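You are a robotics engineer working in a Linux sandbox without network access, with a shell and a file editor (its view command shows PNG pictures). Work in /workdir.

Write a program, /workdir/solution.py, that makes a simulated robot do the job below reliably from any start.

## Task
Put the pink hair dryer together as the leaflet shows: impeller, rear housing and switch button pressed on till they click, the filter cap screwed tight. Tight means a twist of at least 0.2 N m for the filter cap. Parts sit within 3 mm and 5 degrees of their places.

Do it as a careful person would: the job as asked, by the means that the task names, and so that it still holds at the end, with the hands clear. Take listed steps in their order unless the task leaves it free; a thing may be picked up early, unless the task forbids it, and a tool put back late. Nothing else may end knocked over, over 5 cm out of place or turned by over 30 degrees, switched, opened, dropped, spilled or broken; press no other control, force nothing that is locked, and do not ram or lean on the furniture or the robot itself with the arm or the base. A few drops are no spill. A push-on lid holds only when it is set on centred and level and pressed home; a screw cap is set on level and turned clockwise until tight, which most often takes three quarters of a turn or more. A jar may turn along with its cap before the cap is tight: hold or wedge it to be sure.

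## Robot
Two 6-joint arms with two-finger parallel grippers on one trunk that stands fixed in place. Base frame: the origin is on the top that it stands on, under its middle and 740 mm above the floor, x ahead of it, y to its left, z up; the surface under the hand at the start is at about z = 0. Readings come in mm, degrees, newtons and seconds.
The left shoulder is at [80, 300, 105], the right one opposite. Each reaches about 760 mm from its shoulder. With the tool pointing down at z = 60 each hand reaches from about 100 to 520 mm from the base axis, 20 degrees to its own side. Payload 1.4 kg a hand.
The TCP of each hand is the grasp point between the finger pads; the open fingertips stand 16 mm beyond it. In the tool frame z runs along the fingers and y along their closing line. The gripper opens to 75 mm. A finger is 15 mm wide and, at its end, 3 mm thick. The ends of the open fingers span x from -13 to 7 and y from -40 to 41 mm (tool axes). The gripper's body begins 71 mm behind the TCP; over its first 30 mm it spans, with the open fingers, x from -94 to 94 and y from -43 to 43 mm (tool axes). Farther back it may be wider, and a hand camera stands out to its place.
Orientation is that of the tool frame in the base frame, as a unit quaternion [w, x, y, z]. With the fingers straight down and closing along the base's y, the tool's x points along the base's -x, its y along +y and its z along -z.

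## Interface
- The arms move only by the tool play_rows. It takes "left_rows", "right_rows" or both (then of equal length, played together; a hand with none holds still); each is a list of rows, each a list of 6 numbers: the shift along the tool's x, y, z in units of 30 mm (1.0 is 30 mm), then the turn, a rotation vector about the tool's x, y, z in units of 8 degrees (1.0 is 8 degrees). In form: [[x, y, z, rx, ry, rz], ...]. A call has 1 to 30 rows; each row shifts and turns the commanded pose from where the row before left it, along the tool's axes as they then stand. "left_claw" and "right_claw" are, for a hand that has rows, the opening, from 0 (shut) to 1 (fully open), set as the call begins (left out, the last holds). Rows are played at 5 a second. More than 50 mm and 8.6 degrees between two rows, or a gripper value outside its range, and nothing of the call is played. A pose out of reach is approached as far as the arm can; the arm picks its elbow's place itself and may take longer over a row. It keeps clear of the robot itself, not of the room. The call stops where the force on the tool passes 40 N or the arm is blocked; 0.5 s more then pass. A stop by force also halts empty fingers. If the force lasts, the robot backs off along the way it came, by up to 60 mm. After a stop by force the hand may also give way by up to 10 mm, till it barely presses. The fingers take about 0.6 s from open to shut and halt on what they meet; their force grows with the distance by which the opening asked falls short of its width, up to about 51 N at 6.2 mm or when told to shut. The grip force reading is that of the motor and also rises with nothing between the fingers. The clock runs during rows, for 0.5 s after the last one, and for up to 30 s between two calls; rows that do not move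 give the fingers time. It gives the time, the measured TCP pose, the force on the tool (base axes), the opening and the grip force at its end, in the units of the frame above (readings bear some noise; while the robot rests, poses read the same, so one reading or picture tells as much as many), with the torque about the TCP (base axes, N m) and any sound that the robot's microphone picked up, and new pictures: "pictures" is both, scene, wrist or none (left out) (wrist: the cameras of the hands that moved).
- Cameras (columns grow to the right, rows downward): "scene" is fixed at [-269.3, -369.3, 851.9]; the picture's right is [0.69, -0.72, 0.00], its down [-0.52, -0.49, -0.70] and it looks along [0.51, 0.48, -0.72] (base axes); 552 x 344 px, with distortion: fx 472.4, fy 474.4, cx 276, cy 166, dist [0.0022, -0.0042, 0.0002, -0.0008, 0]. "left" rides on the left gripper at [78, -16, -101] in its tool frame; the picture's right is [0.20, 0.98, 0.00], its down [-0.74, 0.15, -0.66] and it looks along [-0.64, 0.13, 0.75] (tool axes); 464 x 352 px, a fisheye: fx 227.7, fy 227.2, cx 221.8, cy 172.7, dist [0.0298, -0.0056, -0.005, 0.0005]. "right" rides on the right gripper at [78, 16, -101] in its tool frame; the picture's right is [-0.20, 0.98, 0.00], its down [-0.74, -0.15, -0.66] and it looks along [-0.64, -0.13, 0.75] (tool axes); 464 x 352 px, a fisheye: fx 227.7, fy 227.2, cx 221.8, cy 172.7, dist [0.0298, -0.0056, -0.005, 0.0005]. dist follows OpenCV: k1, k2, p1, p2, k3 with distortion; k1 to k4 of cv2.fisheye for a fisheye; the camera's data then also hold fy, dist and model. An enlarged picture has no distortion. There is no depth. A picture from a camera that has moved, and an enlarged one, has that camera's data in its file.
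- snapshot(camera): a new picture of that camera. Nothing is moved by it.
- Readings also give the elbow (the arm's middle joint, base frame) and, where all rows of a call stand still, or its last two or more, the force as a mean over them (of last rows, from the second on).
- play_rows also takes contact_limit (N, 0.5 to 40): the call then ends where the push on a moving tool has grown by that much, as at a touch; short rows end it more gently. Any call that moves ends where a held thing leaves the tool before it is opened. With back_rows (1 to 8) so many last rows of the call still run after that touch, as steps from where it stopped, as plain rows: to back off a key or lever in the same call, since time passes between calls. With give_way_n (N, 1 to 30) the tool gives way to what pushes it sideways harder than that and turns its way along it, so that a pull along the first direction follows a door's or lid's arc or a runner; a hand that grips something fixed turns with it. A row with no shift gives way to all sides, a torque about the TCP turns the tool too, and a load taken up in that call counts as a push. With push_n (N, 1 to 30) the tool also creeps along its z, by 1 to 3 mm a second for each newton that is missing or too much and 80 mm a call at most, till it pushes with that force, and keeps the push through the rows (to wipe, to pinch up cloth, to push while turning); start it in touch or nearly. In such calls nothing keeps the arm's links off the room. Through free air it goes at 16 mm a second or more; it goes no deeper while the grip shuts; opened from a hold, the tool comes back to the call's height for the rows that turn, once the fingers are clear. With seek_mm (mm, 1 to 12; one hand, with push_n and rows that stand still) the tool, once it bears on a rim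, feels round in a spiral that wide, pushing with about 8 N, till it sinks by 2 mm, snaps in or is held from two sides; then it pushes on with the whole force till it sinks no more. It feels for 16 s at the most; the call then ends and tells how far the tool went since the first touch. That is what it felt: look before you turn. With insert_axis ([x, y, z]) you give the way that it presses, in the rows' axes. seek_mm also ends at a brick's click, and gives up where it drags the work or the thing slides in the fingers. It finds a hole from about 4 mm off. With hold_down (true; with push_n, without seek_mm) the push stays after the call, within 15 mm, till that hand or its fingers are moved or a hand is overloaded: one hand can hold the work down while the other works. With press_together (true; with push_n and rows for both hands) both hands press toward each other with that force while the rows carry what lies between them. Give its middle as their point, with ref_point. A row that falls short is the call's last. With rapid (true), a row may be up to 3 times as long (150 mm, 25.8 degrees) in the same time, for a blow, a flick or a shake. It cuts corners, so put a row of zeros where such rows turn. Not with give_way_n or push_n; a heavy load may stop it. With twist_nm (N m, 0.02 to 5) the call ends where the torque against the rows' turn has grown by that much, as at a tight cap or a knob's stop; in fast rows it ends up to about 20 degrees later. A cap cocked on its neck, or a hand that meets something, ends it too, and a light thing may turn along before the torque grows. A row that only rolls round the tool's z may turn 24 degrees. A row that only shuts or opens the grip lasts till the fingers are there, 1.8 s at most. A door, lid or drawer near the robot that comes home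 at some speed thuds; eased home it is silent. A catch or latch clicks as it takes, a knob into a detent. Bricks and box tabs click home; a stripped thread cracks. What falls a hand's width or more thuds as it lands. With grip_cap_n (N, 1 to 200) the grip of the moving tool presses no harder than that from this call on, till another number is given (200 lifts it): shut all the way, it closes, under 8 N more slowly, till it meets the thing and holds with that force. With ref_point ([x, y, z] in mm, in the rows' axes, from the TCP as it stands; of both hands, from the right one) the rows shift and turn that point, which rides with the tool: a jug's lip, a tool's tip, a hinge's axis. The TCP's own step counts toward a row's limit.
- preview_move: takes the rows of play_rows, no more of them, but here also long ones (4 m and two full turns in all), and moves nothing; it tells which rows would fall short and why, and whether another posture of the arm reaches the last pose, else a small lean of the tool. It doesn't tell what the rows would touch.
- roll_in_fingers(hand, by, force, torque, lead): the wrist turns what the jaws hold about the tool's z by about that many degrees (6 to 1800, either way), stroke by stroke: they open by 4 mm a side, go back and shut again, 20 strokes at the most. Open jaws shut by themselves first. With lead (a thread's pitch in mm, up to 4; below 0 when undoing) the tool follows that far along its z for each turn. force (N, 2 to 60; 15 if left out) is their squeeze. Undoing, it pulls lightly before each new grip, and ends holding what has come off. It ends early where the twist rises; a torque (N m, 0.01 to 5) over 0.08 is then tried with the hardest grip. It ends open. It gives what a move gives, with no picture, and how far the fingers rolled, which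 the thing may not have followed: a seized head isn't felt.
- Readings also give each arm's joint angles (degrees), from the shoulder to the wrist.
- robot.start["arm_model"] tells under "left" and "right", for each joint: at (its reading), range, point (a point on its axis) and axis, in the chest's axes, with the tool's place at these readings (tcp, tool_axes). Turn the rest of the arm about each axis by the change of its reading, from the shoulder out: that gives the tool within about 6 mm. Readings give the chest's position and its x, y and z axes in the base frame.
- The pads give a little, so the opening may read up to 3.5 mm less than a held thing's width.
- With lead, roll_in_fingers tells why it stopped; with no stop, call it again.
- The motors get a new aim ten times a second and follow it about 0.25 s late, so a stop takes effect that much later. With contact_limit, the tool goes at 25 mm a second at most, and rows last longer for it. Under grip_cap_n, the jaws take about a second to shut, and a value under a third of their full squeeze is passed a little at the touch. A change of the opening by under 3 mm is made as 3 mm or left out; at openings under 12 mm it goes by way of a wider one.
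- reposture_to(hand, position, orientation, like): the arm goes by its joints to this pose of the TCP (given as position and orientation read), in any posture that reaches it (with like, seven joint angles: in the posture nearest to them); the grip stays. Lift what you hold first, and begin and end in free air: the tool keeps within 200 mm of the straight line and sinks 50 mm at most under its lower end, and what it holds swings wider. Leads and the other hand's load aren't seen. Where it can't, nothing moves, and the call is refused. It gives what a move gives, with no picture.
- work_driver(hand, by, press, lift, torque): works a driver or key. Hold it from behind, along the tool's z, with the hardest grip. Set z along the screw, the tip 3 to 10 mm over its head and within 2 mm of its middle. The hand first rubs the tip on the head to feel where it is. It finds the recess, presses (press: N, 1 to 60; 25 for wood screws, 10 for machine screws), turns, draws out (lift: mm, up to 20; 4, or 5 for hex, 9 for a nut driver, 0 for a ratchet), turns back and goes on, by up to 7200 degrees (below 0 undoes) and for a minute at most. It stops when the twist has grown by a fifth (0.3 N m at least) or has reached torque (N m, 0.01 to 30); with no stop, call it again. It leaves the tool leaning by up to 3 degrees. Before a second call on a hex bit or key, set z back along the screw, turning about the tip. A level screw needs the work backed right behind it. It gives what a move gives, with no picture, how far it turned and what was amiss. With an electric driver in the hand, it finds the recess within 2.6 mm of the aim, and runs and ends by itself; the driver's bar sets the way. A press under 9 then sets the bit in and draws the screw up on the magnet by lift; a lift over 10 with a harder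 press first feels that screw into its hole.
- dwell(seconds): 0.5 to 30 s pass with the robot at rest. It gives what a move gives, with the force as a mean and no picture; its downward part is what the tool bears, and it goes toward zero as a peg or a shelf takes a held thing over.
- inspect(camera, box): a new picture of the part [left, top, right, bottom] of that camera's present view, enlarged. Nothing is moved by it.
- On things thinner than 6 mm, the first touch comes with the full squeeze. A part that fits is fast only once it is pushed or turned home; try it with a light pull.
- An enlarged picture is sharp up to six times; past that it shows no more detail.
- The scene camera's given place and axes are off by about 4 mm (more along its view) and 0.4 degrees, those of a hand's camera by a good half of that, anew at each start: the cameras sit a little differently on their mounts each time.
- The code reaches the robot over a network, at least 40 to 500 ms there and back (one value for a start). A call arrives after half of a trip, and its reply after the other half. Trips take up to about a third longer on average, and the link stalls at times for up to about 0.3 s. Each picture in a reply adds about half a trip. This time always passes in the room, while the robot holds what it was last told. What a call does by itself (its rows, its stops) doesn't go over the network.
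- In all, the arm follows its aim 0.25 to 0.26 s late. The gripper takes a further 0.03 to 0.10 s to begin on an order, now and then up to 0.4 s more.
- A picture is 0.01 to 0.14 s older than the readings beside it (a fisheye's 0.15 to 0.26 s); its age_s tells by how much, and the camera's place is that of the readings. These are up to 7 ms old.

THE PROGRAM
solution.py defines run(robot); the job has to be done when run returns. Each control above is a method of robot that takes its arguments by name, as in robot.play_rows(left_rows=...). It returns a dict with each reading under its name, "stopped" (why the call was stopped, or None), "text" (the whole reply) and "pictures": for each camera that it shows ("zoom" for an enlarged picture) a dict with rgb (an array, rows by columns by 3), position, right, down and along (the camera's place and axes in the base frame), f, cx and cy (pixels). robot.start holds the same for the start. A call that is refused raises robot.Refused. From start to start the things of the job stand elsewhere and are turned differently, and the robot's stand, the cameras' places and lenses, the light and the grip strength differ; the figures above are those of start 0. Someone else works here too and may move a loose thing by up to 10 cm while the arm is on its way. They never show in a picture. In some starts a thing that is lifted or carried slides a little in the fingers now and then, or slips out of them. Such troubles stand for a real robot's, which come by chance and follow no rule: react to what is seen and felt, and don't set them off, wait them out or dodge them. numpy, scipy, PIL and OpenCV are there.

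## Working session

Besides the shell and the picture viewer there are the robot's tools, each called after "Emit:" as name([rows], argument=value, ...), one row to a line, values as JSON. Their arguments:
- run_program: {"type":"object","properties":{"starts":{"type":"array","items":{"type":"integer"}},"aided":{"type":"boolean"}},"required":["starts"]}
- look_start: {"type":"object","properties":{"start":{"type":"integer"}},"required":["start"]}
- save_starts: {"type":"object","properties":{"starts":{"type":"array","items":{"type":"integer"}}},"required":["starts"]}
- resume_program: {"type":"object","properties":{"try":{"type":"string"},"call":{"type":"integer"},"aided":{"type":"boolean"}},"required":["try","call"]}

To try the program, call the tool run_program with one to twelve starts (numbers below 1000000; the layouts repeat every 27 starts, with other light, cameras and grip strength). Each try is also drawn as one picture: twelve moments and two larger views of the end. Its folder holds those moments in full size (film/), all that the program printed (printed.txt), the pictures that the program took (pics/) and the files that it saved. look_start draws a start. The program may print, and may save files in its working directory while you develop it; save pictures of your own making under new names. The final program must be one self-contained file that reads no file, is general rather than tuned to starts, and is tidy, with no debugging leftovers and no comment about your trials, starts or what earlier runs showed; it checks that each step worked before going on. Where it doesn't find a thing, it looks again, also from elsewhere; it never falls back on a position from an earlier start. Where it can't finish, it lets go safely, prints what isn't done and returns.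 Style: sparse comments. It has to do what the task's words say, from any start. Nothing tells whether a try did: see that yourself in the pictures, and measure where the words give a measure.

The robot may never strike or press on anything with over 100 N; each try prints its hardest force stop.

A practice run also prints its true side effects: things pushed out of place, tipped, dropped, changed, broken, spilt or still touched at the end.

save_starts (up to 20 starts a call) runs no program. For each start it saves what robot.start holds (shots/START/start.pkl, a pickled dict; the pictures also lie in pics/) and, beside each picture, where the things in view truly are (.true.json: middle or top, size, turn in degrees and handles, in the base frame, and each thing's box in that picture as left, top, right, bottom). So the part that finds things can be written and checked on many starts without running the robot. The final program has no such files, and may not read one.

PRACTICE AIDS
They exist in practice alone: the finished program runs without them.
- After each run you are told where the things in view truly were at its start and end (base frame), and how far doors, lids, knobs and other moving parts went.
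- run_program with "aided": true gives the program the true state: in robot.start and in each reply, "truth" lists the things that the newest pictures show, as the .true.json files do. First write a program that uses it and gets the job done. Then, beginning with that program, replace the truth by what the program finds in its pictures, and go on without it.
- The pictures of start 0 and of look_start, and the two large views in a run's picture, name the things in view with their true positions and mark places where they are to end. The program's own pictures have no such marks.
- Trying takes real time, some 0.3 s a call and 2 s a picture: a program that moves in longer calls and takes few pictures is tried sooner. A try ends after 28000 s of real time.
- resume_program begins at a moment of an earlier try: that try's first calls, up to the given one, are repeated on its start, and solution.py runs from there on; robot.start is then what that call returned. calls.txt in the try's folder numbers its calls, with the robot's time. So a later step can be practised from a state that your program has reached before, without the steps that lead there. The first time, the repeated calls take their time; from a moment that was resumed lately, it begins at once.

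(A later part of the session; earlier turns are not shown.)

```bash
cd /workdir && cat src/a_base.py src/c_models.py src/d_world.py
```

```text
import itertools
import math
from collections import namedtuple
from dataclasses import dataclass
from functools import lru_cache

import numpy as np
import cv2
from scipy.spatial import ConvexHull
from scipy.spatial.distance import cdist
from scipy.spatial.transform import Rotation

UP = np.array([0.0, 0.0, 1.0])


def vec(*a):
    return np.array(a, float)


def norm(v):
    return math.sqrt(float(np.dot(v, v)))


def unit(v):
    return np.asarray(v, float) / (norm(v) + 1e-12)


def cross(a, b):
    return np.array([a[1] * b[2] - a[2] * b[1], a[2] * b[0] - a[0] * b[2], a[0] * b[1] - a[1] * b[0]])


def rot(v):
    return cv2.Rodrigues(np.asarray(v, float))[0]


def rotvec(R):
    return Rotation.from_matrix(R).as_rotvec()


def angle(a, b):
    return math.degrees(math.atan2(norm(cross(a, b)), float(np.dot(a, b))))


def swing(a, b):
    """The shortest turn that takes direction a to direction b."""
    c = cross(a, b)
    return rot(unit(c) * math.atan2(norm(c), float(np.dot(a, b))))


def pose(R=None, p=None):
    T = np.eye(4)
    if R is not None:
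        T[:3, :3] = R
    if p is not None:
        T[:3, 3] = p
    return T


def inv(T):
    return pose(T[:3, :3].T, -T[:3, :3].T @ T[:3, 3])


def apply(T, p):
    return np.asarray(p) @ T[:3, :3].T + T[:3, 3]


def shifted(T, d):
    return pose(T[:3, :3], T[:3, 3] + d)


def turned(T, point, axis, degrees):
    R = rot(unit(axis) * math.radians(degrees))
    return pose(R, point - R @ point) @ T


def gap(A, B):
    """Distance (mm) and angle (degrees) between two poses."""
    c = (np.trace(A[:3, :3].T @ B[:3, :3]) - 1) / 2
    return norm(A[:3, 3] - B[:3, 3]), math.degrees(math.acos(min(1.0, max(-1.0, c))))


def blend(A, B, s):
    R = A[:3, :3] @ rot(s * rotvec(A[:3, :3].T @ B[:3, :3]))
    return pose(R, A[:3, 3] + s * (B[:3, 3] - A[:3, 3]))


def tool_axes(azimuth, lean):
    """Fingers down, closing across the azimuth, their tips swung toward it by lean (degrees)."""
    return rot(UP * math.radians(azimuth)) @ rot(vec(0, math.radians(180 - lean), 0))


# ---------------------------------------------------------------- arm kinematics

LIMITS = np.array([[-148, 173], [-88, 118], [2, 175], [-88, 88], [2, 178], [-118, 118]], float)
UPPER, FORE, FORE_BEND = 264.0, math.hypot(245.0, 60.0), math.degrees(math.atan2(60.0, 245.0))
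WRIST, HAND, CRANK = 74.0, 166.3, 44.0


def rot_y(deg):
    c, s = math.cos(math.radians(deg)), math.sin(math.radians(deg))
    return np.array([[c, 0, s], [0, 1, 0], [-s, 0, c]])


def rot_z(deg):
    c, s = math.cos(math.radians(deg)), math.sin(math.radians(deg))
    return np.array([[c, -s, 0], [s, c, 0], [0, 0, 1]])


def forward(sign, q):
    """Tool pose, joint points and joint axes of the left (+1) or right (-1) arm."""
    base = vec(60, 300 * sign, 105)
    R1 = rot_z(-sign * q[0])
    shoulder = base + 20 * R1[:, 0]
    R2 = R1 @ rot_y(q[1])
    elbow = shoulder + UPPER * R2[:, 2]
    R3 = R2 @ rot_y(q[2] - 90)
    wrist = elbow + R3 @ vec(245, 0, 60)
    R4 = R3 @ rot_y(q[3])
    knuckle = wrist + WRIST * R4[:, 0]
    R5 = R4 @ rot_z(sign * (q[4] - 90))
    R6 = R5 @ rot_y(90) @ rot_z(-sign * q[5])
    T = pose(R6, knuckle + R6 @ vec(CRANK, 0, HAND))
    n = R1[:, 1]
    return T, np.array([base, shoulder, elbow, wrist, knuckle, knuckle]), np.array(
        [-sign * UP, n, n, n, sign * R4[:, 2], -sign * R6[:, 2]])


def inverse(sign, T):
    """Joint angles for a tool pose (elbow up), or None where the links are too short."""
    R = T[:3, :3]
    d = T[:3, 3] - R @ vec(CRANK, 0, HAND) - vec(60, 300 * sign, 105)
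    az = math.degrees(math.atan2(d[1], d[0]))
    R1 = rot_z(az)
    z = R1.T @ R[:, 2]
    pitch = math.degrees(math.atan2(-z[2], z[0]))
    pitch += 360 * (pitch < -90)
    yaw = math.degrees(math.asin(min(1.0, max(-1.0, z[1]))))
    r = math.hypot(d[0], d[1]) - 20 - WRIST * math.cos(math.radians(pitch))
    h = d[2] + WRIST * math.sin(math.radians(pitch))
    c = (r * r + h * h - UPPER ** 2 - FORE ** 2) / (2 * UPPER * FORE)
    if abs(c) > 1:
        return None
    bend = math.acos(c)
    q2 = math.degrees(math.atan2(r, h) - math.atan2(FORE * math.sin(bend), UPPER + FORE * c))
    q3 = math.degrees(bend) + FORE_BEND
    M = (R1 @ rot_y(pitch) @ rot_z(yaw) @ rot_y(90)).T @ R
    return vec(-sign * az, q2, q3, pitch - q2 - q3 + 90, 90 + sign * yaw,
               -sign * math.degrees(math.atan2(M[1, 0], M[0, 0])))


def slack(q, elbow=12):
    """How far (degrees) the joints are from their ends and from a stretched elbow."""
    if q is None:
        return -99.0
    return float(min((q - LIMITS[:, 0]).min(), (LIMITS[:, 1] - q).min(), q[2] - FORE_BEND - elbow))


# ---------------------------------------------------------------- the things of the job

BOARD_TOP, BOARD_HALF, BARREL_TOP = 14.0, vec(275, 165), 82.0
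BODY_ON_BOARD = pose(None, vec(-40, -15, BOARD_TOP))
LEAFLET_ON_BOARD = pose(None, vec(-6, 265, 0))
STEM_ON_BODY = pose(None, vec(85.5, 0, 0))


def board_shape():
    c = [BOARD_HALF * s for s in ((-1, -1), (1, -1), (1, 1), (-1, 1))]
    return Shape(lines=[((*c[i], BOARD_TOP), (*c[i - 1], BOARD_TOP), 1) for i in range(4)],
                 blocks=[box(-275, 275, -165, 165, 0, BOARD_TOP)])


def body_shape():
    cradle = [(37.8, 0, 0.5, 1), (37.8, 11.5, 1, 0), (27.4, 11.5, 0, 0)]
    barrel = [(27.4, 11.5, 0, 0.5), (32.2, 38, 0, 0.5), (34.5, 50.4, 0, 1), (34.5, 73, 1, 0), (30, 73, 0.5, 1),
              (30, 82, 1, 0), (25.85, 82, 1, 0), (25.85, 14, 0, 0)]
    handle = [((40, y, z), (143, y, z), 0.4) for y in (-14.5, 14.5) for z in (36.5, 58.3)]
    return Shape([cradle, barrel], handle, [box(30, 149.5, -14.4, 14.4, 36.6, 58.2), box(104, 126, -24, 24, 0, 36)])


def heater_shape():
    lines = []
    for R in map(rot_z, (0, 90, 180, 270)):
        for y in (-1, 1):
            corners = [R @ vec(x, y, z) for x, z in ((2, 0), (22, 0), (22, 43), (8, 43))]
            lines += [(a, b, 0.5) for a, b in zip(corners, corners[1:])]
    return Shape([[(8, 43, 0.7, 1.5), (8, 57, 1.5, 0), (0, 57, 0, 0)]], lines,
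                 [box(-22, 22, -1, 1, 0, 43), box(-1, 1, -22, 22, 0, 43)])


def impeller_shape():
    outline = [(9, 71.7, 10.5), (23.3, 81.9, 10.6), (25.5, 73.4, 9.3), (25.7, 61.6, 6.5), (25.3, 51.4, 4),
               (22.3, 43.7, 2.7), (16.5, 38.3, 0.6), (9, 41.6, 2.8)]
    lines, blades = [], []
    for k in range(7):
        v = np.array([rot_z(k * 360 / 7 + a) @ vec(r, 0, z) for r, a, z in outline])
        lines += [(a, b, 0.6) for a, b in zip(v, v[1:])]
        blades.append(Hull(v.mean(0) + 0.88 * (v - v.mean(0))))
    hub = [(0, 0, 0, 0), (9, 0, 0, 0), (9, 11, 0, 1.5), (9, 20.5, 1, 0), (7.5, 22, 1, 0), (0, 22, 0, 0)]
    return Shape([hub], lines, blades)


Grip = namedtuple("Grip", "height width shy", defaults=(0,))


@dataclass(eq=False)
class Part:
    """A part in its own frame: z along its axis, from its underside."""
    name: str
    shape: Shape
    tubes: list             # (outer r, inner r, from z, to z) that fill its room
    paint: dict             # its materials, the main one first
    clarity: float          # the share of its edges that a picture usually bears out
    grips: list             # the first is for putting it in
    squeeze: float
    mouth: float            # heights of its underside in the body's frame: where it enters,
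    release: float          # where the fingers' travel ends
    seat: float             # and where it belongs
    snaps: bool = False
    screws: bool = False
    snug: bool = False
    on_stem: bool = False
    fold: int = 0           # its count of blades or plates
    lying: float = 90       # its tilt when it has fallen over
    reversible: bool = False
    T: np.ndarray = None
    state: str = "lost"     # or loose, held, set (on the dryer, but not yet fast), home
    last_seen: np.ndarray = None

    def __post_init__(self):
        self.radius, self.height = max(t[0] for t in self.tubes), max(t[3] for t in self.tubes)
        self.size = math.hypot(self.radius, self.height / 2)
        self.colour = next(iter(self.paint))
        a = np.arange(12) * math.pi / 6
        self.corners = np.array([(r * math.cos(b), r * math.sin(b), z) for r, _, *ends in self.tubes for z in ends for b in a])

    @property
    def middle(self):
        return apply(self.T, UP * self.height / 2)

    @property
    def tilt(self):
        return angle(self.T[:3, 2], UP)

    def flipped(self, T):
        return T @ pose(rot_y(180), UP * self.height)

    def rest_at(self, T):
        self.T, self.state = self.flipped(T) if self.reversible and T[2, 2] < 0 else T, "loose"

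    def lose(self):
        self.last_seen, self.T, self.state = self.middle, None, "lost"


def make_parts():
    """The parts in the leaflet's order."""
    liner = Shape([[(23, 0, 1, 0), (25.5, 0, 1, 1), (25.5, 60, 1, 0), (23, 60, 1, 0), (23, 0, 0, 0)]])
    motor = Shape([[(21, 0, 0, 0), (25.5, 0, 1, 1), (25.5, 11.3, 1, 0), (21, 11.3, 1, 0), (21, 0, 0, 0)],
                   [(0, 0, 0, 0), (12, 0, 0, 1), (12, 34.4, 1, 0), (10.5, 36, 1, 0), (2, 36, 0, 1), (2, 46, 1, 0),
                    (0, 46, 0, 0)]])
    housing = Shape([[(30.3, 0, 0, 0), (34.5, 0, 1, 1), (34.5, 16.5, 0, 1), (31.7, 51.8, 1, 1), (27.7, 62, 0, 0),
                      (26, 62, 1, 1), (26, 76, 1, 0), (22, 76, 1, 0), (22, 66, 0, 0), (0, 66, 0, 0)]])
    lint = Shape([[(0, 0, 0, 0), (20.9, 0.2, 1, 1), (20.9, 15.8, 1, 0), (0, 15.8, 0, 0)]])
    cap = Shape([[(26.3, 0, 1, 0), (29.8, 0, 1, 1), (29.8, 20, 1, 0), (26.3, 20, 1, 0), (0, 20, 0, 0)]])
    button = Shape([[(0, 8, 0, 0), (3, 8, 0, 0), (3, 1.4, 1.5, 0), (4.4, 0, 0, 0), (9, 0, 1, 1), (9, 14, 1, 1),
                     (7, 16, 1, 0), (0, 16, 0, 0)]])
    return [
        Part("mica liner", liner, [(25.5, 23, 0, 60)], {"olive": 1, "black": 0.6}, 0.68,
             [Grip(54, 51), Grip(36, 51)], 25, 82, 41, 12, snug=True, reversible=True),
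        Part("heater core", heater_shape(), [(22, 0, 0, 43), (8, 0, 43, 57)], {"olive": 1, "white": 0.7, "black": 0.3}, 0.65,
             [Grip(54, 16), Grip(26, 44)], 30, 72, 24, 12, fold=4),
        Part("dryer motor", motor, [(25.5, 0, 0, 11.3), (12, 0, 11.3, 36), (2, 0, 36, 46)], {"black": 1, "white": 0.5}, 0.68,
             [Grip(27, 24), Grip(6, 51)], 40, 82, 72, 72, snug=True, lying=122),
        Part("dryer impeller", impeller_shape(), [(25.5, 0, 0, 11), (9, 0, 11, 22)], {"white": 1}, 0.5,
             [Grip(22, 18), Grip(5, 50)], 50, 118, 112, 108, snaps=True, fold=7, lying=143),
        Part("rear housing", housing, [(34.5, 0, 0, 52), (31, 0, 52, 62), (26, 0, 62, 76)], {"pink": 1}, 0.66,
             [Grip(73, 52)], 50, 82, 74, 72, snaps=True, lying=93),
        Part("lint filter", lint, [(21, 0, 0, 16)], {"teal": 1}, 0.78,
             [Grip(17, 42), Grip(12, 42), Grip(8, 42)], 5, 148, 141, 137, reversible=True),
        Part("filter cap", cap, [(30, 0, 0, 20)], {"white": 1}, 0.82,
             [Grip(14, 60), Grip(8, 60)], 40, 148, 141, 138, screws=True),
        Part("switch button", button, [(9, 0, 0, 16)], {"black": 1}, 0.74,
             [Grip(13, 18), Grip(11, 18, 3.5), Grip(5, 18, 3.5)], 50, 68, 61, 60, snaps=True, on_stem=True)]


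BOARD, BODY = board_shape(), body_shape()
STEM = Shape([[(3, 59.6, 1, 2), (3, 67.3, 1, 0), (2.3, 68, 1, 0), (0, 68, 0, 0)]])
LEAFLET = Shape(blocks=[Hull([(x, y, z) for x in (-222, 222) for y, z in ((-97, 0), (57, 267), (97, 0))])])
WALL = box(-1500, 1500, 358, 900, -100, 1500)
BODY_TUBES = [(38, 0, 0, 12), (34.5, 25.8, 12, 73), (30, 25.8, 73, 82)]
BODY_BLOCKS = [box(30, 150, -15, 15, 36, 60), box(103, 127, -25, 25, 0, 46)]

FINGER = [(16, -5, 0, 3), (8, -13, 0, 4.5), (0, -21, 0, 6), (-14, -34, 0.5, 9), (-28, -47, 2, 15),
          (-45, -72, 3.5, 23), (-60, -100, 4.5, 30)]
PAD, TIP = vec(-1, 0, 10), vec(7, 0, 16)


def finger_corners(width, side, sections):
    """FINGER's sections are (z, x of the slanted edge, inner y, outer y); the straight edge is at x = 7."""
    return [(x, side * (width / 2 + y), z) for z, x0, y0, y1 in sections for x in (x0, 7) for y in (y0, y1)]


def finger_outline(width):
    """What the hand's own camera sees of the edges of its fingers."""
    lines = []
    for side in (-1, 1):
        v = [(x, side * (width / 2 + y), z) for x, y, z in (
            (6.3, 7.2, -11), (6.3, 2.4, 15.6), (5.3, 0.1, 16), (-5.3, -0.1, 14.9), (-27.7, 0.5, -10))]
        lines += zip(v, v[1:], (1, 3, 3, 1))
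    return Shape(lines=lines)


@lru_cache(maxsize=None)
def hand_shape(width):
    blocks = [box(-100, 6, -43, 43, -87, -63)]
    for side in (-1, 1):
        blocks += [Hull(finger_corners(width, side, FINGER[:4])), Hull(finger_corners(width, side, FINGER[3:]))]
    return Shape(blocks=blocks)


@lru_cache(maxsize=None)
def hand_balls(width, sign):
    """Balls (x, y, z, r in the tool frame) that cover the hand."""
    balls = []
    for side in (-1, 1):
        for z, x0, y0, y1 in FINGER:
            r = 0.05 * (16 - z)
            balls += [(x, side * (width / 2 + y), z, r) for x in np.linspace(x0, 7, 3 if z > -20 else 5) for y in (y0, y1)]
    balls += [(x, y, -76, 17) for x in (-92, -60, -30, -2) for y in (-36, 0, 36)]
    balls += [(-44, 0, z, 37) for z in (-110, -145, -180)]
    balls += [(86, -18 * sign, -112, 24), (52, -12 * sign, -120, 18), (18, 0, -124, 18)]
    return np.array(balls, float)


# ---------------------------------------------------------------- what is where

class Obstacles:
    """Signed distance to tubes (pose, outer r, inner r, from z, to z), convex blocks and balls."""

    def __init__(self, tubes, blocks, balls):
        self.axis = np.array([t[0][:3, 2] for t in tubes])
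        self.centre = np.array([apply(t[0], UP * (t[3] + t[4]) / 2) for t in tubes])
        self.outer, self.inner, self.half = np.array([(t[1], t[2] or -99, (t[4] - t[3]) / 2) for t in tubes]).T
        self.blocks = [(block, inv(T)) for block, T in blocks]
        self.balls = balls

    def room(self, P, blocks=None, depth=0):
        d = P[:, None] - self.centre
        t = (d * self.axis).sum(2)
        rho = np.sqrt(np.maximum((d * d).sum(2) - t * t, 0))
        a, b = np.abs(t) - self.half, np.maximum(rho - self.outer, self.inner - rho)
        room = (np.hypot(np.maximum(a, 0), np.maximum(b, 0)) + np.minimum(np.maximum(a, b), 0)).min(1)
        room = np.minimum(room, P[:, 2] + depth)
        for block, T in blocks or self.blocks:
            room = np.minimum(room, block.distance(apply(T, P)))
        if len(self.balls):
            room = np.minimum(room, (cdist(P, self.balls[:, :3]) - self.balls[:, 3]).min(1))
        return room

    def room_across(self, P):
        """Like room, but the surfaces that things stand on don't count."""
        return self.room(P, self.blocks[1:], 999)

    def clearance(self, balls):
        return float((self.room(balls[:, :3]) - balls[:, 3]).min())


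def moved_balls(T, balls):
    return np.c_[apply(T, balls[:, :3]), balls[:, 3]]


STAND_BALLS = np.array([(0, 0, 20, 62)] + [(-110, y, 645, 50) for y in (-45, 0, 45)] + [
    (-0.3 * h, 0, 60 + h, 34) for h in range(0, 560, 28)] + [(60, y, z, 55) for y in (-300, 300) for z in (40, 110, 170)], float)


class World:
    STAND = [(np.eye(4), 52, 0, 0, 50), (np.eye(4), 45, 0, 50, 110), (pose(rot_y(-16.7), vec(0, 0, 60)), 34, 0, 0, 560),
             (pose(None, vec(-110, 0, 590)), 110, 0, 0, 110)] + [
        (pose(None, vec(60, y, 0)), 45, 0, 0, 130) for y in (-300, 300)]
    PLATES = [box(22, 98, y - 103, y + 103, 0, 16) for y in (-300, 300)]

    def __init__(self):
        self.parts = make_parts()
        self.board = self.body = self.leaflet = None
        self.arms, self.heard = [], ""

    def set_board(self, T):
        self.board, self.body, self.leaflet = T, T @ BODY_ON_BOARD, T @ LEAFLET_ON_BOARD

    @property
    def stand(self):
        """All places are reckoned from the board as first seen; this is where the arms then find their stand."""
        left, right = (arm.x[arm.BASE] for arm in self.arms)
        return twist(np.r_[(left + right)[:2] / 2, 0, 0, 0, (right[0] - left[0]) / 600], vec(60, 0, 0))

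    def part(self, name):
        return next(p for p in self.parts if p.name == name)

    def home(self, part, height=None):
        """The pose of a part at its place, or on the way there with its underside at this height."""
        T = self.body @ STEM_ON_BODY if part.on_stem else self.body
        return shifted(T, UP * (part.seat if height is None else height))

    def headroom(self, part):
        """The height over which a part can be brought in from the side."""
        return part.mouth if part.on_stem else max([BARREL_TOP] + [p.seat + p.height for p in self.parts if p.state == "home"])

    def dryer(self):
        return [(BODY, self.body), (STEM, self.body @ STEM_ON_BODY)] + [
            (p.shape, p.T) for p in self.parts if p.state == "home"]

    def mates(self, part):
        """The shapes of a part and of what it goes on or into."""
        return [part.shape] + ([STEM] if part.on_stem else [shape for shape, _ in self.dryer()])

    def landmarks(self):
        return [(BOARD, self.board)] + self.dryer()

    def blockers(self):
        """All that may hide something in a picture."""
        if self.board is None:
            return []
        return self.landmarks() + [(LEAFLET, self.leaflet)] + [
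            (p.shape, p.T) for p in self.parts if p.T is not None and p.state != "home"]

    def obstacles(self, arm=None, skip=(), parked=False):
        stand = self.stand
        tubes, blocks = [(stand @ T, *sizes) for T, *sizes in self.STAND], [(plate, stand) for plate in self.PLATES]
        if self.board is not None:
            tubes += [(self.body, *t) for t in BODY_TUBES] + [(self.body @ STEM_ON_BODY, 3, 0, 59, 68)]
            blocks = [(BOARD.blocks[0], self.board), (WALL, self.board), (LEAFLET.blocks[0], self.leaflet)] + blocks
            blocks += [(b, self.body) for b in BODY_BLOCKS]
        for p in self.parts:
            if p.T is not None and p.state != "held" and p not in skip:
                tubes += [(p.T, r, inner * (p.state == "home"), z0, z1) for r, inner, z0, z1 in p.tubes]
        others = [a.balls(a.park if parked else a.q, coarse=True) for a in self.arms if arm is not None and a is not arm]
        return Obstacles(tubes, blocks, np.vstack(others) if others else [])

    def hover(self, part, T):
        """How far a part in some pose floats over the board and the table, or is sunk in them."""
        P = apply(T, part.corners)
        return abs(min(P[:, 2].min(), BOARD.blocks[0].distance(apply(inv(self.board), P)).min()))

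    def level(self, p):
        """Height of the surface under a point."""
        return BOARD_TOP if (np.abs(apply(inv(self.board), p)[:2]) < BOARD_HALF).all() else 0.0


def board_marks():
    """Points in the board's frame: pairs on and off its free edges, on the leaflet and on the dryer body."""
    rim = [(x, -165, 0, -1) for x in np.linspace(-250, 250, 14)]
    rim += [(275 * s, y, s, 0) for s in (-1, 1) for y in np.linspace(-140, 140, 9)]
    rim = np.array(rim)
    inner, outer = (np.c_[rim[:, :2] + d * rim[:, 2:], np.full(len(rim), z)] for d, z in ((-20, BOARD_TOP), (26, 0)))
    paper = [apply(LEAFLET_ON_BOARD, vec(x, -97 + 0.577 * z, z)) for x in np.linspace(-185, 185, 6) for z in (45, 140, 235)]
    pink = [apply(BODY_ON_BOARD, vec(x, 0, 50)) for x in (-20, 0, 20, 50, 75, 100, 125)]
    return inner, outer, np.array(paper), np.array(pink)


def board_likeness(pic, poses):
    """How well the colours of a picture suit each of many board poses (an array of them)."""
    tones, to_camera = pic.tones(1.6), inv(pic.T) @ poses

    def colours(P):
        X = P @ to_camera[:, :3, :3].transpose(0, 2, 1) + to_camera[:, None, :3, 3]
        uv = pic.c + pic.f * X[..., :2] / np.maximum(X[..., 2:], 1e-3)
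        seen = (X[..., 2] > 20) & (uv > 0).all(2) & (uv < (pic.w, pic.h)).all(2)
        return np.moveaxis(lookup(tones, np.clip(uv, -1, 2000)), 2, 0), seen

    (a, seen_a), (b, seen_b), (paper, seen_paper), (pink, seen_pink) = map(colours, board_marks())
    wood = seen_a & seen_b & (a[2] < -0.2) & (b[2] < -0.2) & (a[1] > 0) & (b[1] > 0)
    score = (wood * np.clip((b[1] - a[1]) / 0.15, -1, 1)).sum(1)
    score += 0.5 * (seen_paper * np.where(paper[2] < -0.3, -1, paper[0] > 4.6)).sum(1)
    return score + 1.5 * (seen_pink & (pink[1] > 0.35) & (pink[2] > -0.15)).sum(1)


def many_twists(d, pivot):
    T = np.tile(np.eye(4), (len(d), 1, 1))
    T[:, :3, :3] = Rotation.from_rotvec(d[:, 3:]).as_matrix()
    T[:, :3, 3] = pivot + d[:, :3] - T[:, :3, :3] @ pivot
    return T


def rough_motion(pic, board, pivot, prior):
    """The motion of the board, within a wide prior, that best suits the colours of a picture."""
    root, rng = np.linalg.cholesky(prior), np.random.default_rng(1)
    best, size = np.zeros((1, 6)), 1.4
    for _ in range(4):
        z = (best[:, None] + size * rng.normal(size=(len(best), 6000 // len(best), 6))).reshape(-1, 6)
        worth = board_likeness(pic, many_twists(z @ root.T, pivot) @ board) - 0.15 * (z * z).sum(1)
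        best, size = z[np.argsort(-worth)[:60]], size * 0.45
    return twist(root @ best.mean(0), pivot)
```

```bash
cd /workdir && cat src/e_arm.py
```

```text
# ---------------------------------------------------------------- cameras and arms

class Trouble(Exception):
    pass


def halo(point, radius, eye):
    """A ring of points round a point, facing the eye."""
    d = unit(point - eye)
    u = unit(cross(d, UP))
    a = np.arange(12)[:, None] * math.pi / 6
    return point + radius * (np.cos(a) * u + np.sin(a) * cross(d, u))


class Camera:
    """The fixed camera; the arms inherit its ways of taking pictures."""

    def __init__(self, robot, name, world):
        self.robot, self.name, self.world = robot, name, world
        self.lens = robot.start["pictures"][name]
        self.size = np.array(self.lens["rgb"].shape[1::-1])
        self.fixed = Picture(self.lens).read
        self.tan, self.tan_count = vec(5.0, 0.22, -0.43), 0

    @property
    def camera(self):
        return self.fixed

    def blockers(self, own_hand=True):
        arms = self.world.arms
        balls = np.vstack([a.balls(a.q) for a in arms if a is not self] + [STAND_BALLS])
        hands = [(hand_shape(round(a.width)), a.tool) for a in arms if own_hand or a is not self]
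        return self.world.blockers() + hands + [(Balls(balls[balls[:, 3] > 17] * (1, 1, 1, 0.85)), np.eye(4))]

    def pixels(self, P):
        X = apply(inv(self.camera), P)
        r = np.hypot(X[:, 0], X[:, 1]) + 1e-9
        if self.lens.get("model") == "fisheye":
            t = np.arctan2(r, X[:, 2])
            scale = t * (1 + sum(k * t ** (2 * i + 2) for i, k in enumerate(self.lens["dist"]))) / r
        else:
            scale = 1 / np.maximum(X[:, 2], 1)
        return vec(self.lens["cx"], self.lens["cy"]) + self.lens["f"] * scale[:, None] * X[:, :2]

    def view_of(self, point, radius, skip=()):
        """The share of a ball that is in plain view."""
        eye = self.camera[:3, 3]
        P = np.vstack([halo(point, 0.7 * radius, eye), point])
        P[:, 2] = np.maximum(P[:, 2], min(point[2], BOARD_TOP + 2))
        px = self.pixels(P)
        blockers = [b for b in self.blockers() if b[0] not in skip]
        return float((((px > 0) & (px < self.size)).all(1) & unblocked(P, eye, blockers)).mean())

    def learn_colour(self, pic):
        P = apply(self.world.board, np.c_[np.mgrid[-260:261:20, -150:151:20].reshape(2, -1).T, np.full(432, BOARD_TOP + 1)])
        uv, X = pic.project(P)
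        seen = pic.inside(uv) & (X[:, 2] > 20) & unblocked(P, pic.eye, pic.blockers)
        if seen.sum() > max(25, self.tan_count):
            self.tan, self.tan_count = np.median(lookup(pic.tones(1.6), uv[seen, None])[:, 0], 0), seen.sum()

    def place_picture(self, pic):
        pic.T, pic.blockers, pic.source = self.camera, self.blockers(), self
        return pic

    def picture(self, box):
        reply = self.robot.inspect(camera=self.name, box=[int(round(v)) for v in box])
        return keep(self.place_picture(Picture(reply["pictures"]["zoom"])))  #dbg
        return self.place_picture(Picture(reply["pictures"]["zoom"]))

    def shift_by(self, M):
        self.fixed = M @ self.fixed

    def focus(self, point, radius, placed, depth_doubt=1.5):
        """A picture of a place, with the camera's pose corrected by the known things there if they show."""
        pic = self.zoom(point, radius)
        fit = Fit([pic], placed, point, spread([1.5, 1.5, depth_doubt], 0.35, swing(UP, point - pic.eye)))
        note("   focus", self.name, fit.score, fit.count, untwist(fit.M, point) * DEG)  #dbg
        if fit.score > 0.42 and fit.count > 15:
            self.shift_by(inv(fit.M))
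        return self.place_picture(pic)

    def zoom(self, point, radius):
        px = self.pixels(halo(point, radius, self.camera[:3, 3]))
        low = np.clip(px.min(0), 0, self.size - 30)
        return self.picture(np.r_[low, np.clip(px.max(0), low + 30, self.size)])


def joint_twists(points, axes, pivot):
    """Shift of the pivot and turn of the tool for one degree of each joint, as columns."""
    return np.radians(np.c_[np.cross(axes, pivot - points), axes].T)


def gravity_torques(T, points, axes):
    centres = np.array([(points[1] + points[2]) / 2, (points[2] + points[3]) / 2, points[4],
                        apply(T, vec(-44, 0, -165)), apply(T, vec(-40, 0, -85))])
    masses = np.triu(np.tile(vec(1.4, 1.0, 0.45, 0.4, 0.7), (6, 1)), -1)
    arm = masses @ centres - masses.sum(1)[:, None] * points
    return 9.81e-3 * (arm[:, 0] * axes[:, 1] - arm[:, 1] * axes[:, 0])


class Arm(Camera):
    """One arm. Its readings differ from where it truly is by joint offsets, sag, backlash, the place of
    its base and of its camera, and a rest that changes as it moves: x holds them all, P their covariance."""

    OFFSET, SAG, LASH, REST, BASE, MOUNT = (slice(6 * i, 6 * i + 6) for i in range(6))
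    REST_SPREAD = vec(0.12, 0.15, 0.15, 0.25, 0.3, 0.3)
    STIFFNESS = vec(80, 80, 80, 10, 10, 10) / 1.17
    WIDE = [40, 0, 420, 200]

    def __init__(self, robot, side, world):
        super().__init__(robot, side, world)
        self.side, self.sign = side, 1 if side == "left" else -1
        self.root = vec(60, 300 * self.sign, 105)
        self.x, self.way = np.zeros(36), np.zeros(6)
        self.x[self.SAG] = 0, 0.03, 0.25, 0.25, 1.0, 0.5
        self.x[self.LASH] = -0.17, -0.04, -0.03, -0.02, -0.11, -0.08
        self.P = np.diag(np.r_[[2.5] * 6, 0.01, 0.06, 0.1, 0.3, 0.5, 0.5, [0.02] * 6, self.REST_SPREAD,
                               5, 5, 2, np.radians([0.2, 0.2, 0.7]), [2] * 3, np.radians([0.3] * 3)] ** 2)
        self.band = vec(0.4, 0.9, 1.05, 1.0, 0.7, 0.65)
        self.take(robot.start)
        self.aim, self.doubt = self.q.copy(), np.full(6, 0.3)
        self.mount, self.local = inv(forward(self.sign, self.q)[0]) @ self.fixed, np.eye(4)
        self.held, self.in_hand, self.park, self.retreat = None, None, self.q.copy(), []
        world.arms.append(self)

    @property
    def other(self):
        return next(a for a in self.world.arms if a is not self)

    def take(self, reply):
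        q = np.delete(reply[self.side + "_joint angles"], 2)
        T, points, axes = forward(self.sign, q)
        J = joint_twists(points, axes, T[:3, 3])[:3]
        q += J.T @ np.linalg.solve(J @ J.T + 6 * np.eye(3), reply[self.side + "_position"] - T[:3, 3])
        self.q, self.reply = q, reply
        self.width = reply[self.side + "_width"]
        self.world.heard += str(reply.get("heard") or "")
        self.force = np.array(reply.get(self.side + "_mean force", reply[self.side + "_force"]))

    # where the arm truly is

    @property
    def play(self):
        """The side of its backlash that each joint is on."""
        return np.clip((self.aim - self.q) / (0.5 * self.band), -1, 1)

    def bend(self, q, play):
        x = self.x
        return x[self.OFFSET] + x[self.SAG] * gravity_torques(*forward(self.sign, q)) + x[self.LASH] * play + x[self.REST]

    @property
    def base(self):
        return self.local @ twist(self.x[self.BASE], self.root)

    def tool_at(self, q, play):
        return self.base @ forward(self.sign, q + self.bend(q, play))[0]

    @property
    def tool(self):
        return self.tool_at(self.q, self.play)

    @property
    def eye_in_hand(self):
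        return twist(self.x[self.MOUNT], self.mount[:3, 3]) @ self.mount

    @property
    def camera(self):
        return self.tool @ self.eye_in_hand

    def joints_for(self, T, play=0.0):
        """The readings at which the tool truly has this pose, or None."""
        true = inverse(self.sign, inv(self.base) @ T)
        return None if true is None else true - self.bend(true - self.x[self.OFFSET], play)

    def camera_twists(self, pivot):
        """How the camera moves, as a twist about the pivot, with each entry of x."""
        T, points, axes = forward(self.sign, self.q + self.bend(self.q, self.play))
        J = joint_twists(points, axes, pivot)
        base = joint_twists(np.tile(self.root, (3, 1)), np.eye(3), pivot)
        mount = joint_twists(np.tile(apply(T, self.mount[:3, 3]), (3, 1)), T[:3, :3].T, pivot)
        return np.c_[J, J * gravity_torques(T, points, axes), J * self.play, J,
                     np.eye(6)[:, :3], np.degrees(base), np.r_[T[:3, :3], np.zeros((3, 3))], np.degrees(mount)]

    def forget(self, degrees):
        keep = np.ones(36)
        keep[self.REST] = math.exp(-0.1 - degrees / 25)
        self.x *= keep
        self.P = self.P * np.outer(keep, keep)
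        self.P[self.REST, self.REST] += np.diag((1 - keep[self.REST] ** 2) * self.REST_SPREAD ** 2)

    def register(self, pic):
        """Corrects x, and the picture's pose, from the board and the dryer; tells whether it could."""
        pivot = self.tool[:3, 3]
        J = self.camera_twists(pivot)
        C = J @ self.P @ J.T + spread(0.05, 0.01)
        prior, placed = C * 1.5 + spread(0.3, 0.05), self.world.landmarks()
        fit = Fit([pic], placed, pivot, prior)
        if np.trace(C[3:, 3:]) > math.radians(1.5) ** 2:
            other = Fit([pic], placed, pivot, prior, rough_motion(pic, self.world.board, pivot, prior), (0.3, 0.15))
            fit = max(fit, other, key=lambda f: f.score)
        d = untwist(inv(fit.M), pivot)
        note("   sight", self.name, fit.score, fit.count, d @ np.linalg.solve(C + spread(1.0, 0.2), d), d * DEG)  #dbg
        if fit.score < 0.45 or fit.count < 25 or d @ np.linalg.solve(C + spread(1.0, 0.2), d) > 40:
            return False
        gain = self.P @ J.T @ np.linalg.inv(C)
        wanted = inv(fit.M) @ self.camera
        for _ in range(3):
            self.x += gain @ untwist(wanted @ inv(self.camera), pivot)
        self.P = self.P - gain @ (C - np.linalg.inv(np.linalg.inv(C) + fit.H)) @ gain.T
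        self.note_held()
        self.learn_colour(self.place_picture(pic))
        return True

    def shift_by(self, M):
        self.local = M @ self.local
        self.note_held()

    def find_fingers(self):
        """Corrects the camera's place on the hand."""
        pic = self.zoom(self.tool[:3, 3], 52)
        pic.blockers = []
        fit = Fit([pic], [(finger_outline(self.width), self.tool)], pic.eye, spread(2.5, 0.25), spacing=4.0)
        note("   fingers", self.name, fit.score, untwist(inv(self.tool) @ fit.M @ self.tool, np.zeros(3)) * DEG)  #dbg
        if fit.score > 0.7:
            self.mount = inv(fit.M @ self.tool) @ self.camera
            self.x[self.MOUNT] = self.P[self.MOUNT] = self.P[:, self.MOUNT] = 0
            self.P[self.MOUNT, self.MOUNT] = spread(0.3, 0.15)
        return fit.score > 0.7

    def hold(self, part, T):
        self.held, self.in_hand = part, inv(self.camera) @ T
        part.T, part.state = T, "held"

    def grip(self):
        """Where along its axis the held part is gripped, and how the fingers lean against that axis."""
        part, tool = self.held, self.tool
        axis = tool[:3, :3].T @ part.T[:3, 2]
        return Grip(apply(inv(part.T) @ tool, PAD)[2], self.width + 1), round(math.degrees(math.atan2(-axis[0], -axis[2])))

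    def note_held(self):
        if self.held:
            self.held.T = self.camera @ self.in_hand

    # pictures

    def azimuth(self, point):
        return math.degrees(math.atan2(point[1] - self.root[1], point[0] - self.root[0]))

    def viewpoint(self, point, distance, skip=(), across=None):
        """Readings at which the camera has a free view of a point, if asked from across some line of sight; or None."""
        things, mount, found = self.world.obstacles(self), self.eye_in_hand, []
        blockers = [b for b in self.blockers(own_hand=False) if b[0] not in skip]
        for lean, turn, far in itertools.product((-20, -5, 10, 25, 40, 55), range(-60, 61, 15), (0.6, 0.8, 1, 1.3, 1.7)):
            R = tool_axes(self.azimuth(point) + turn, lean)
            ray = R @ mount[:3, :3] @ unit(vec(0, -0.4, 1))
            eye = point - far * distance * ray
            q = self.joints_for(pose(R, eye - R @ mount[:3, 3]))
            along = 0 if across is None else abs(ray @ across)
            if slack(q) > 4 and along < 0.8:
                found.append((abs(lean - 25) / 30 + abs(turn) / 60 + 2 * abs(math.log(far)) + 2 * along ** 2, q, eye))
        for _, q, eye in sorted(found, key=lambda f: f[0]):
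            ahead = halo(point + 25 * unit(eye - point), 12, eye)
            if unblocked(ahead, eye, blockers).all() and things.clearance(self.balls(q)) > 30 and self.route(q):
                return q
        return None

    def sight(self):
        """A wide picture, by which the arm also learns where it is; None if it could not."""
        self.shift_by(inv(self.local))
        pic = self.picture(self.WIDE)
        return pic if self.register(pic) else None

    # room

    def balls(self, q, width=None, coarse=False, load=True):
        T, points, _ = forward(self.sign, q + self.bend(q, 0.0))
        hand = hand_balls(round(self.width if width is None else width), self.sign)
        links = [(*(a + s * (b - a)), r) for a, b, r in ((points[1], points[2], 50), (points[2], points[3], 46))
                 for s in (0.2, 0.4, 0.6, 0.8, 1)] + [(*points[4], 50), (*(points[4] - 50 * T[:3, 2]), 42)]
        if coarse:
            hand = np.vstack([hand[-18:], [(-10, 0, -15, 50)]])
        else:
            links = links[2:]
        out = [moved_balls(T, hand), links]
        if self.held and load:
            out.append(np.pad(apply(T @ self.eye_in_hand @ self.in_hand, self.held.corners), ((0, 0), (0, 1))))
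        return moved_balls(self.base, np.vstack(out))

    def route(self, goal, margin=22.0):
        """Joint poses to pass on the way to the goal, clear of all that is known; none if there is no way."""
        things = self.world.obstacles(self)
        start = self.q
        ends = [things.clearance(self.balls(q)) for q in (start, goal)]

        def clear(stops):
            path = [q for a, b in zip(stops, stops[1:]) for q in joint_line(self.sign, a, b, 18, 5)]
            tips = [forward(self.sign, q)[0][:3, 3] for q in [start] + path]
            for q, tip in zip(path, tips[1:]):
                need = min(margin, ends[0] - 2 + 0.1 * norm(tip - tips[0]), ends[1] - 2 + 0.1 * norm(tip - tips[-1]))
                if things.clearance(self.balls(q)) < need:
                    return False
            return True

        def raised(q, by):
            up = inverse(self.sign, shifted(forward(self.sign, q)[0], UP * by))
            return up if slack(up) > 3 else within_limits(q - by / 60 * vec(0, 6, 5, 0, 0, 0))

        middle = (start + goal) / 2
        tucked = [np.r_[q[0], -30, 85, 65, 90, 0] for q in (start, goal)]
        vias = [[]] + [v for by in (40, 90, 160) for v in (
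            [raised(middle, by)], [raised(start, by)], [raised(goal, by)], [raised(start, by), raised(goal, by)])]
        vias += [tucked] + [[raised(start, by)] + tucked + [raised(goal, by)] for by in (40, 100)]
        for via in vias:
            if clear([start] + via + [goal]):
                return via + [goal]
        return []

    # motion

    def send(self, aims, **options):
        """Plays rows that take the commanded pose through these joint angles; tells why it stopped, if so."""
        poses = [forward(self.sign, q)[0] for q in [self.aim] + aims]
        rows = []
        for A, B in zip(poses, poses[1:]):
            far, turn = gap(A, B)
            n = max(1, math.ceil(max(far / 45, turn / 8)))
            for i in range(n):
                D = inv(blend(A, B, i / n)) @ blend(A, B, (i + 1) / n)
                rows.append([float(v) for v in np.r_[D[:3, 3] / 30, np.degrees(rotvec(D[:3, :3])) / 8]])
        before = self.q
        size = math.ceil(len(rows) / math.ceil(len(rows) / 30))
        for i in range(0, len(rows), size):
            reply = self.robot.play_rows(**{self.side + "_rows": rows[i:i + size]}, **options)
            self.take(reply)
            if reply["stopped"]:
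                break
        self.aim = aims[-1]
        if reply["stopped"]:
            self.aim, self.doubt = self.q.copy(), np.full(6, 1.0)
        self.forget(np.abs(self.q - before).max())
        self.note_held()
        return reply["stopped"]

    def follow(self, path, rest=1, push=0.0, free=True, **options):
        """Leads the readings along a path: each joint's command runs ahead of it by its friction."""
        ref, way, lead, aims = self.q.copy(), self.way.copy(), 0.5 * self.way * self.band, []
        start = self.q
        for q in path:
            go = np.abs(q - ref) > 0.05
            way, ref = np.where(go, np.sign(q - ref), way), np.where(go, q, ref)
            lead = np.where(go, way * self.band, lead)
            aims.append(ref + lead + push)
        stopped = self.send(aims + aims[-1:] * rest, **options)
        driven = np.abs(lead) > 0.9 * self.band
        if not stopped:
            self.way = way
            if free:
                short = np.where(driven, ref - self.q, 0)
                self.doubt += 0.001 + 0.0004 * np.abs(self.q - start).max()
                gain = np.where(driven, self.doubt / (self.doubt + 0.06), 0)
                self.aim = self.aim - gain * short
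                self.band = np.clip(self.band + np.clip(0.12 * (1 - gain) * short * way, -0.06, 0.06), 0.2, 2.0)
                self.doubt *= 1 - gain
        return stopped

    def must(self, stopped):
        if stopped:
            raise Trouble("the %s arm stopped: %s" % (self.side, stopped))

    def travel(self, goal, **options):
        stops = [self.q] + (self.route(goal) if slack(goal) > 0 else [])
        if len(stops) < 2:
            raise Trouble("no free way for the %s arm" % self.side)
        path = [q for a, b in zip(stops, stops[1:]) for q in joint_line(self.sign, a, b, 28, 6.5)]
        path = [self.q + 0.35 * (path[0] - self.q)] + path[:-1] + [goal + 0.3 * (([self.q] + path)[-2] - goal), goal]
        self.must(self.follow(path, **options))

    def choose_park(self):
        """A drawn-in posture that faces the dryer."""
        things, facing = self.world.obstacles(), -self.sign * self.azimuth(self.world.body[:3, 3])
        postures = [vec(facing + turn, back, 88, 84, 90, 0) for back in (-40, -30, -20) for turn in (0, -15, 15, -30)]
        self.park = max(postures, key=lambda q: min(35.0, things.clearance(self.balls(q))))

    def rest(self):
        if np.abs(self.q - self.park).max() > 3:
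            self.travel(self.park)
            self.sight()

    def straight(self, T, step=8.0):
        """The readings along a straight line to a true pose."""
        A = self.tool
        far, turn = gap(A, T)
        n = max(1, math.ceil(max(far / step, turn / (0.4 * step))))
        goal = self.joints_for(T)
        way = 0.0 if goal is None else np.where(np.abs(goal - self.q) > 0.3, np.sign(goal - self.q), self.play)
        path = [self.joints_for(blend(A, T, (i + 1) / n), way) for i in range(n)]
        if min(slack(q, elbow=4) for q in path) < -2:
            raise Trouble("out of the %s arm's reach" % self.side)
        return path

    def move(self, T, step=8.0, **options):
        self.must(self.follow(self.straight(T, step), **options))

    def levers(self, point):
        """How a point that rides with the tool shifts with one degree of each joint, as columns."""
        _, points, axes = forward(self.sign, self.q + self.bend(self.q, self.play))
        return joint_twists(apply(self.base, points), axes, point)

    def arrive(self, T, tolerance, point=None):
        """Nudges the tool till it, or a point that rides with it, is within a tolerance of where it should be.
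        Shoulder and elbow stick and jump, so the last millimetres are left to the base and the wrist."""
        ride = PAD if point is None else apply(inv(self.tool), point)
        urge, weights = np.zeros(6), vec(1, 1, 0.4)
        for _ in range(6):
            here, before = apply(self.tool, ride), self.q
            miss = apply(T, ride) - here
            note("    miss", miss, gap(self.tool, T)[1], urge[[0, 3]])  #dbg
            if abs(miss[2]) > 1.8 or norm(miss) > 4 or gap(self.tool, T)[1] > 1.3:
                self.move(T)
                continue
            J = self.levers(here)[:3] * weights[:, None] * (1, 0, 0, 1, 0, 0)
            step = np.linalg.solve(J.T @ J + 0.5 * np.eye(6), J.T @ (weights * miss))
            way = np.sign(step) * (np.abs(step) * np.linalg.norm(J, axis=0) > 0.7 * tolerance)
            if not way.any():
                break
            step = np.abs(step + self.x[self.LASH] * (self.play - way))
            urge *= way == self.way
            self.must(self.follow([before + way * np.maximum(step, 0.06)], push=way * urge, free=False))
            urge = np.where(np.abs(self.q - before) < 0.5 * step, urge + 0.2 * self.band, 0)

    def back_off(self):
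        while self.retreat:
            self.move(self.retreat.pop(), step=6, free=False)

    def lead_for(self, force, point, torque=np.zeros(3)):
        """How far the joints' commands must run ahead to push with a force (N) at a point, and a torque (N m)."""
        torques = np.degrees(np.r_[force / 1000, torque] @ self.levers(point))
        return np.degrees(torques / self.STIFFNESS)

    def jaws(self, width):
        return {self.side + "_claw": float(min(1.0, width / 75))}

    def claw(self, width, force=None, rows=4):
        self.send([self.aim] * rows, **self.jaws(width), **({"grip_cap_n": float(force)} if force else {}))

    def let_go(self, opening):
        self.held = None
        self.claw(opening, rows=6)


def within_limits(q, margin=4.0):
    return np.clip(q, LIMITS[:, 0] + margin + 26 * (np.arange(6) == 2), LIMITS[:, 1] - margin)


def joint_line(sign, a, b, step, turn):
    far, angle_ = gap(forward(sign, a)[0], forward(sign, b)[0])
    n = max(1, math.ceil(max(far / step, angle_ / turn, np.abs(b - a).max() / turn)))
    return [a + (b - a) * (i + 1) / n for i in range(n)]
```

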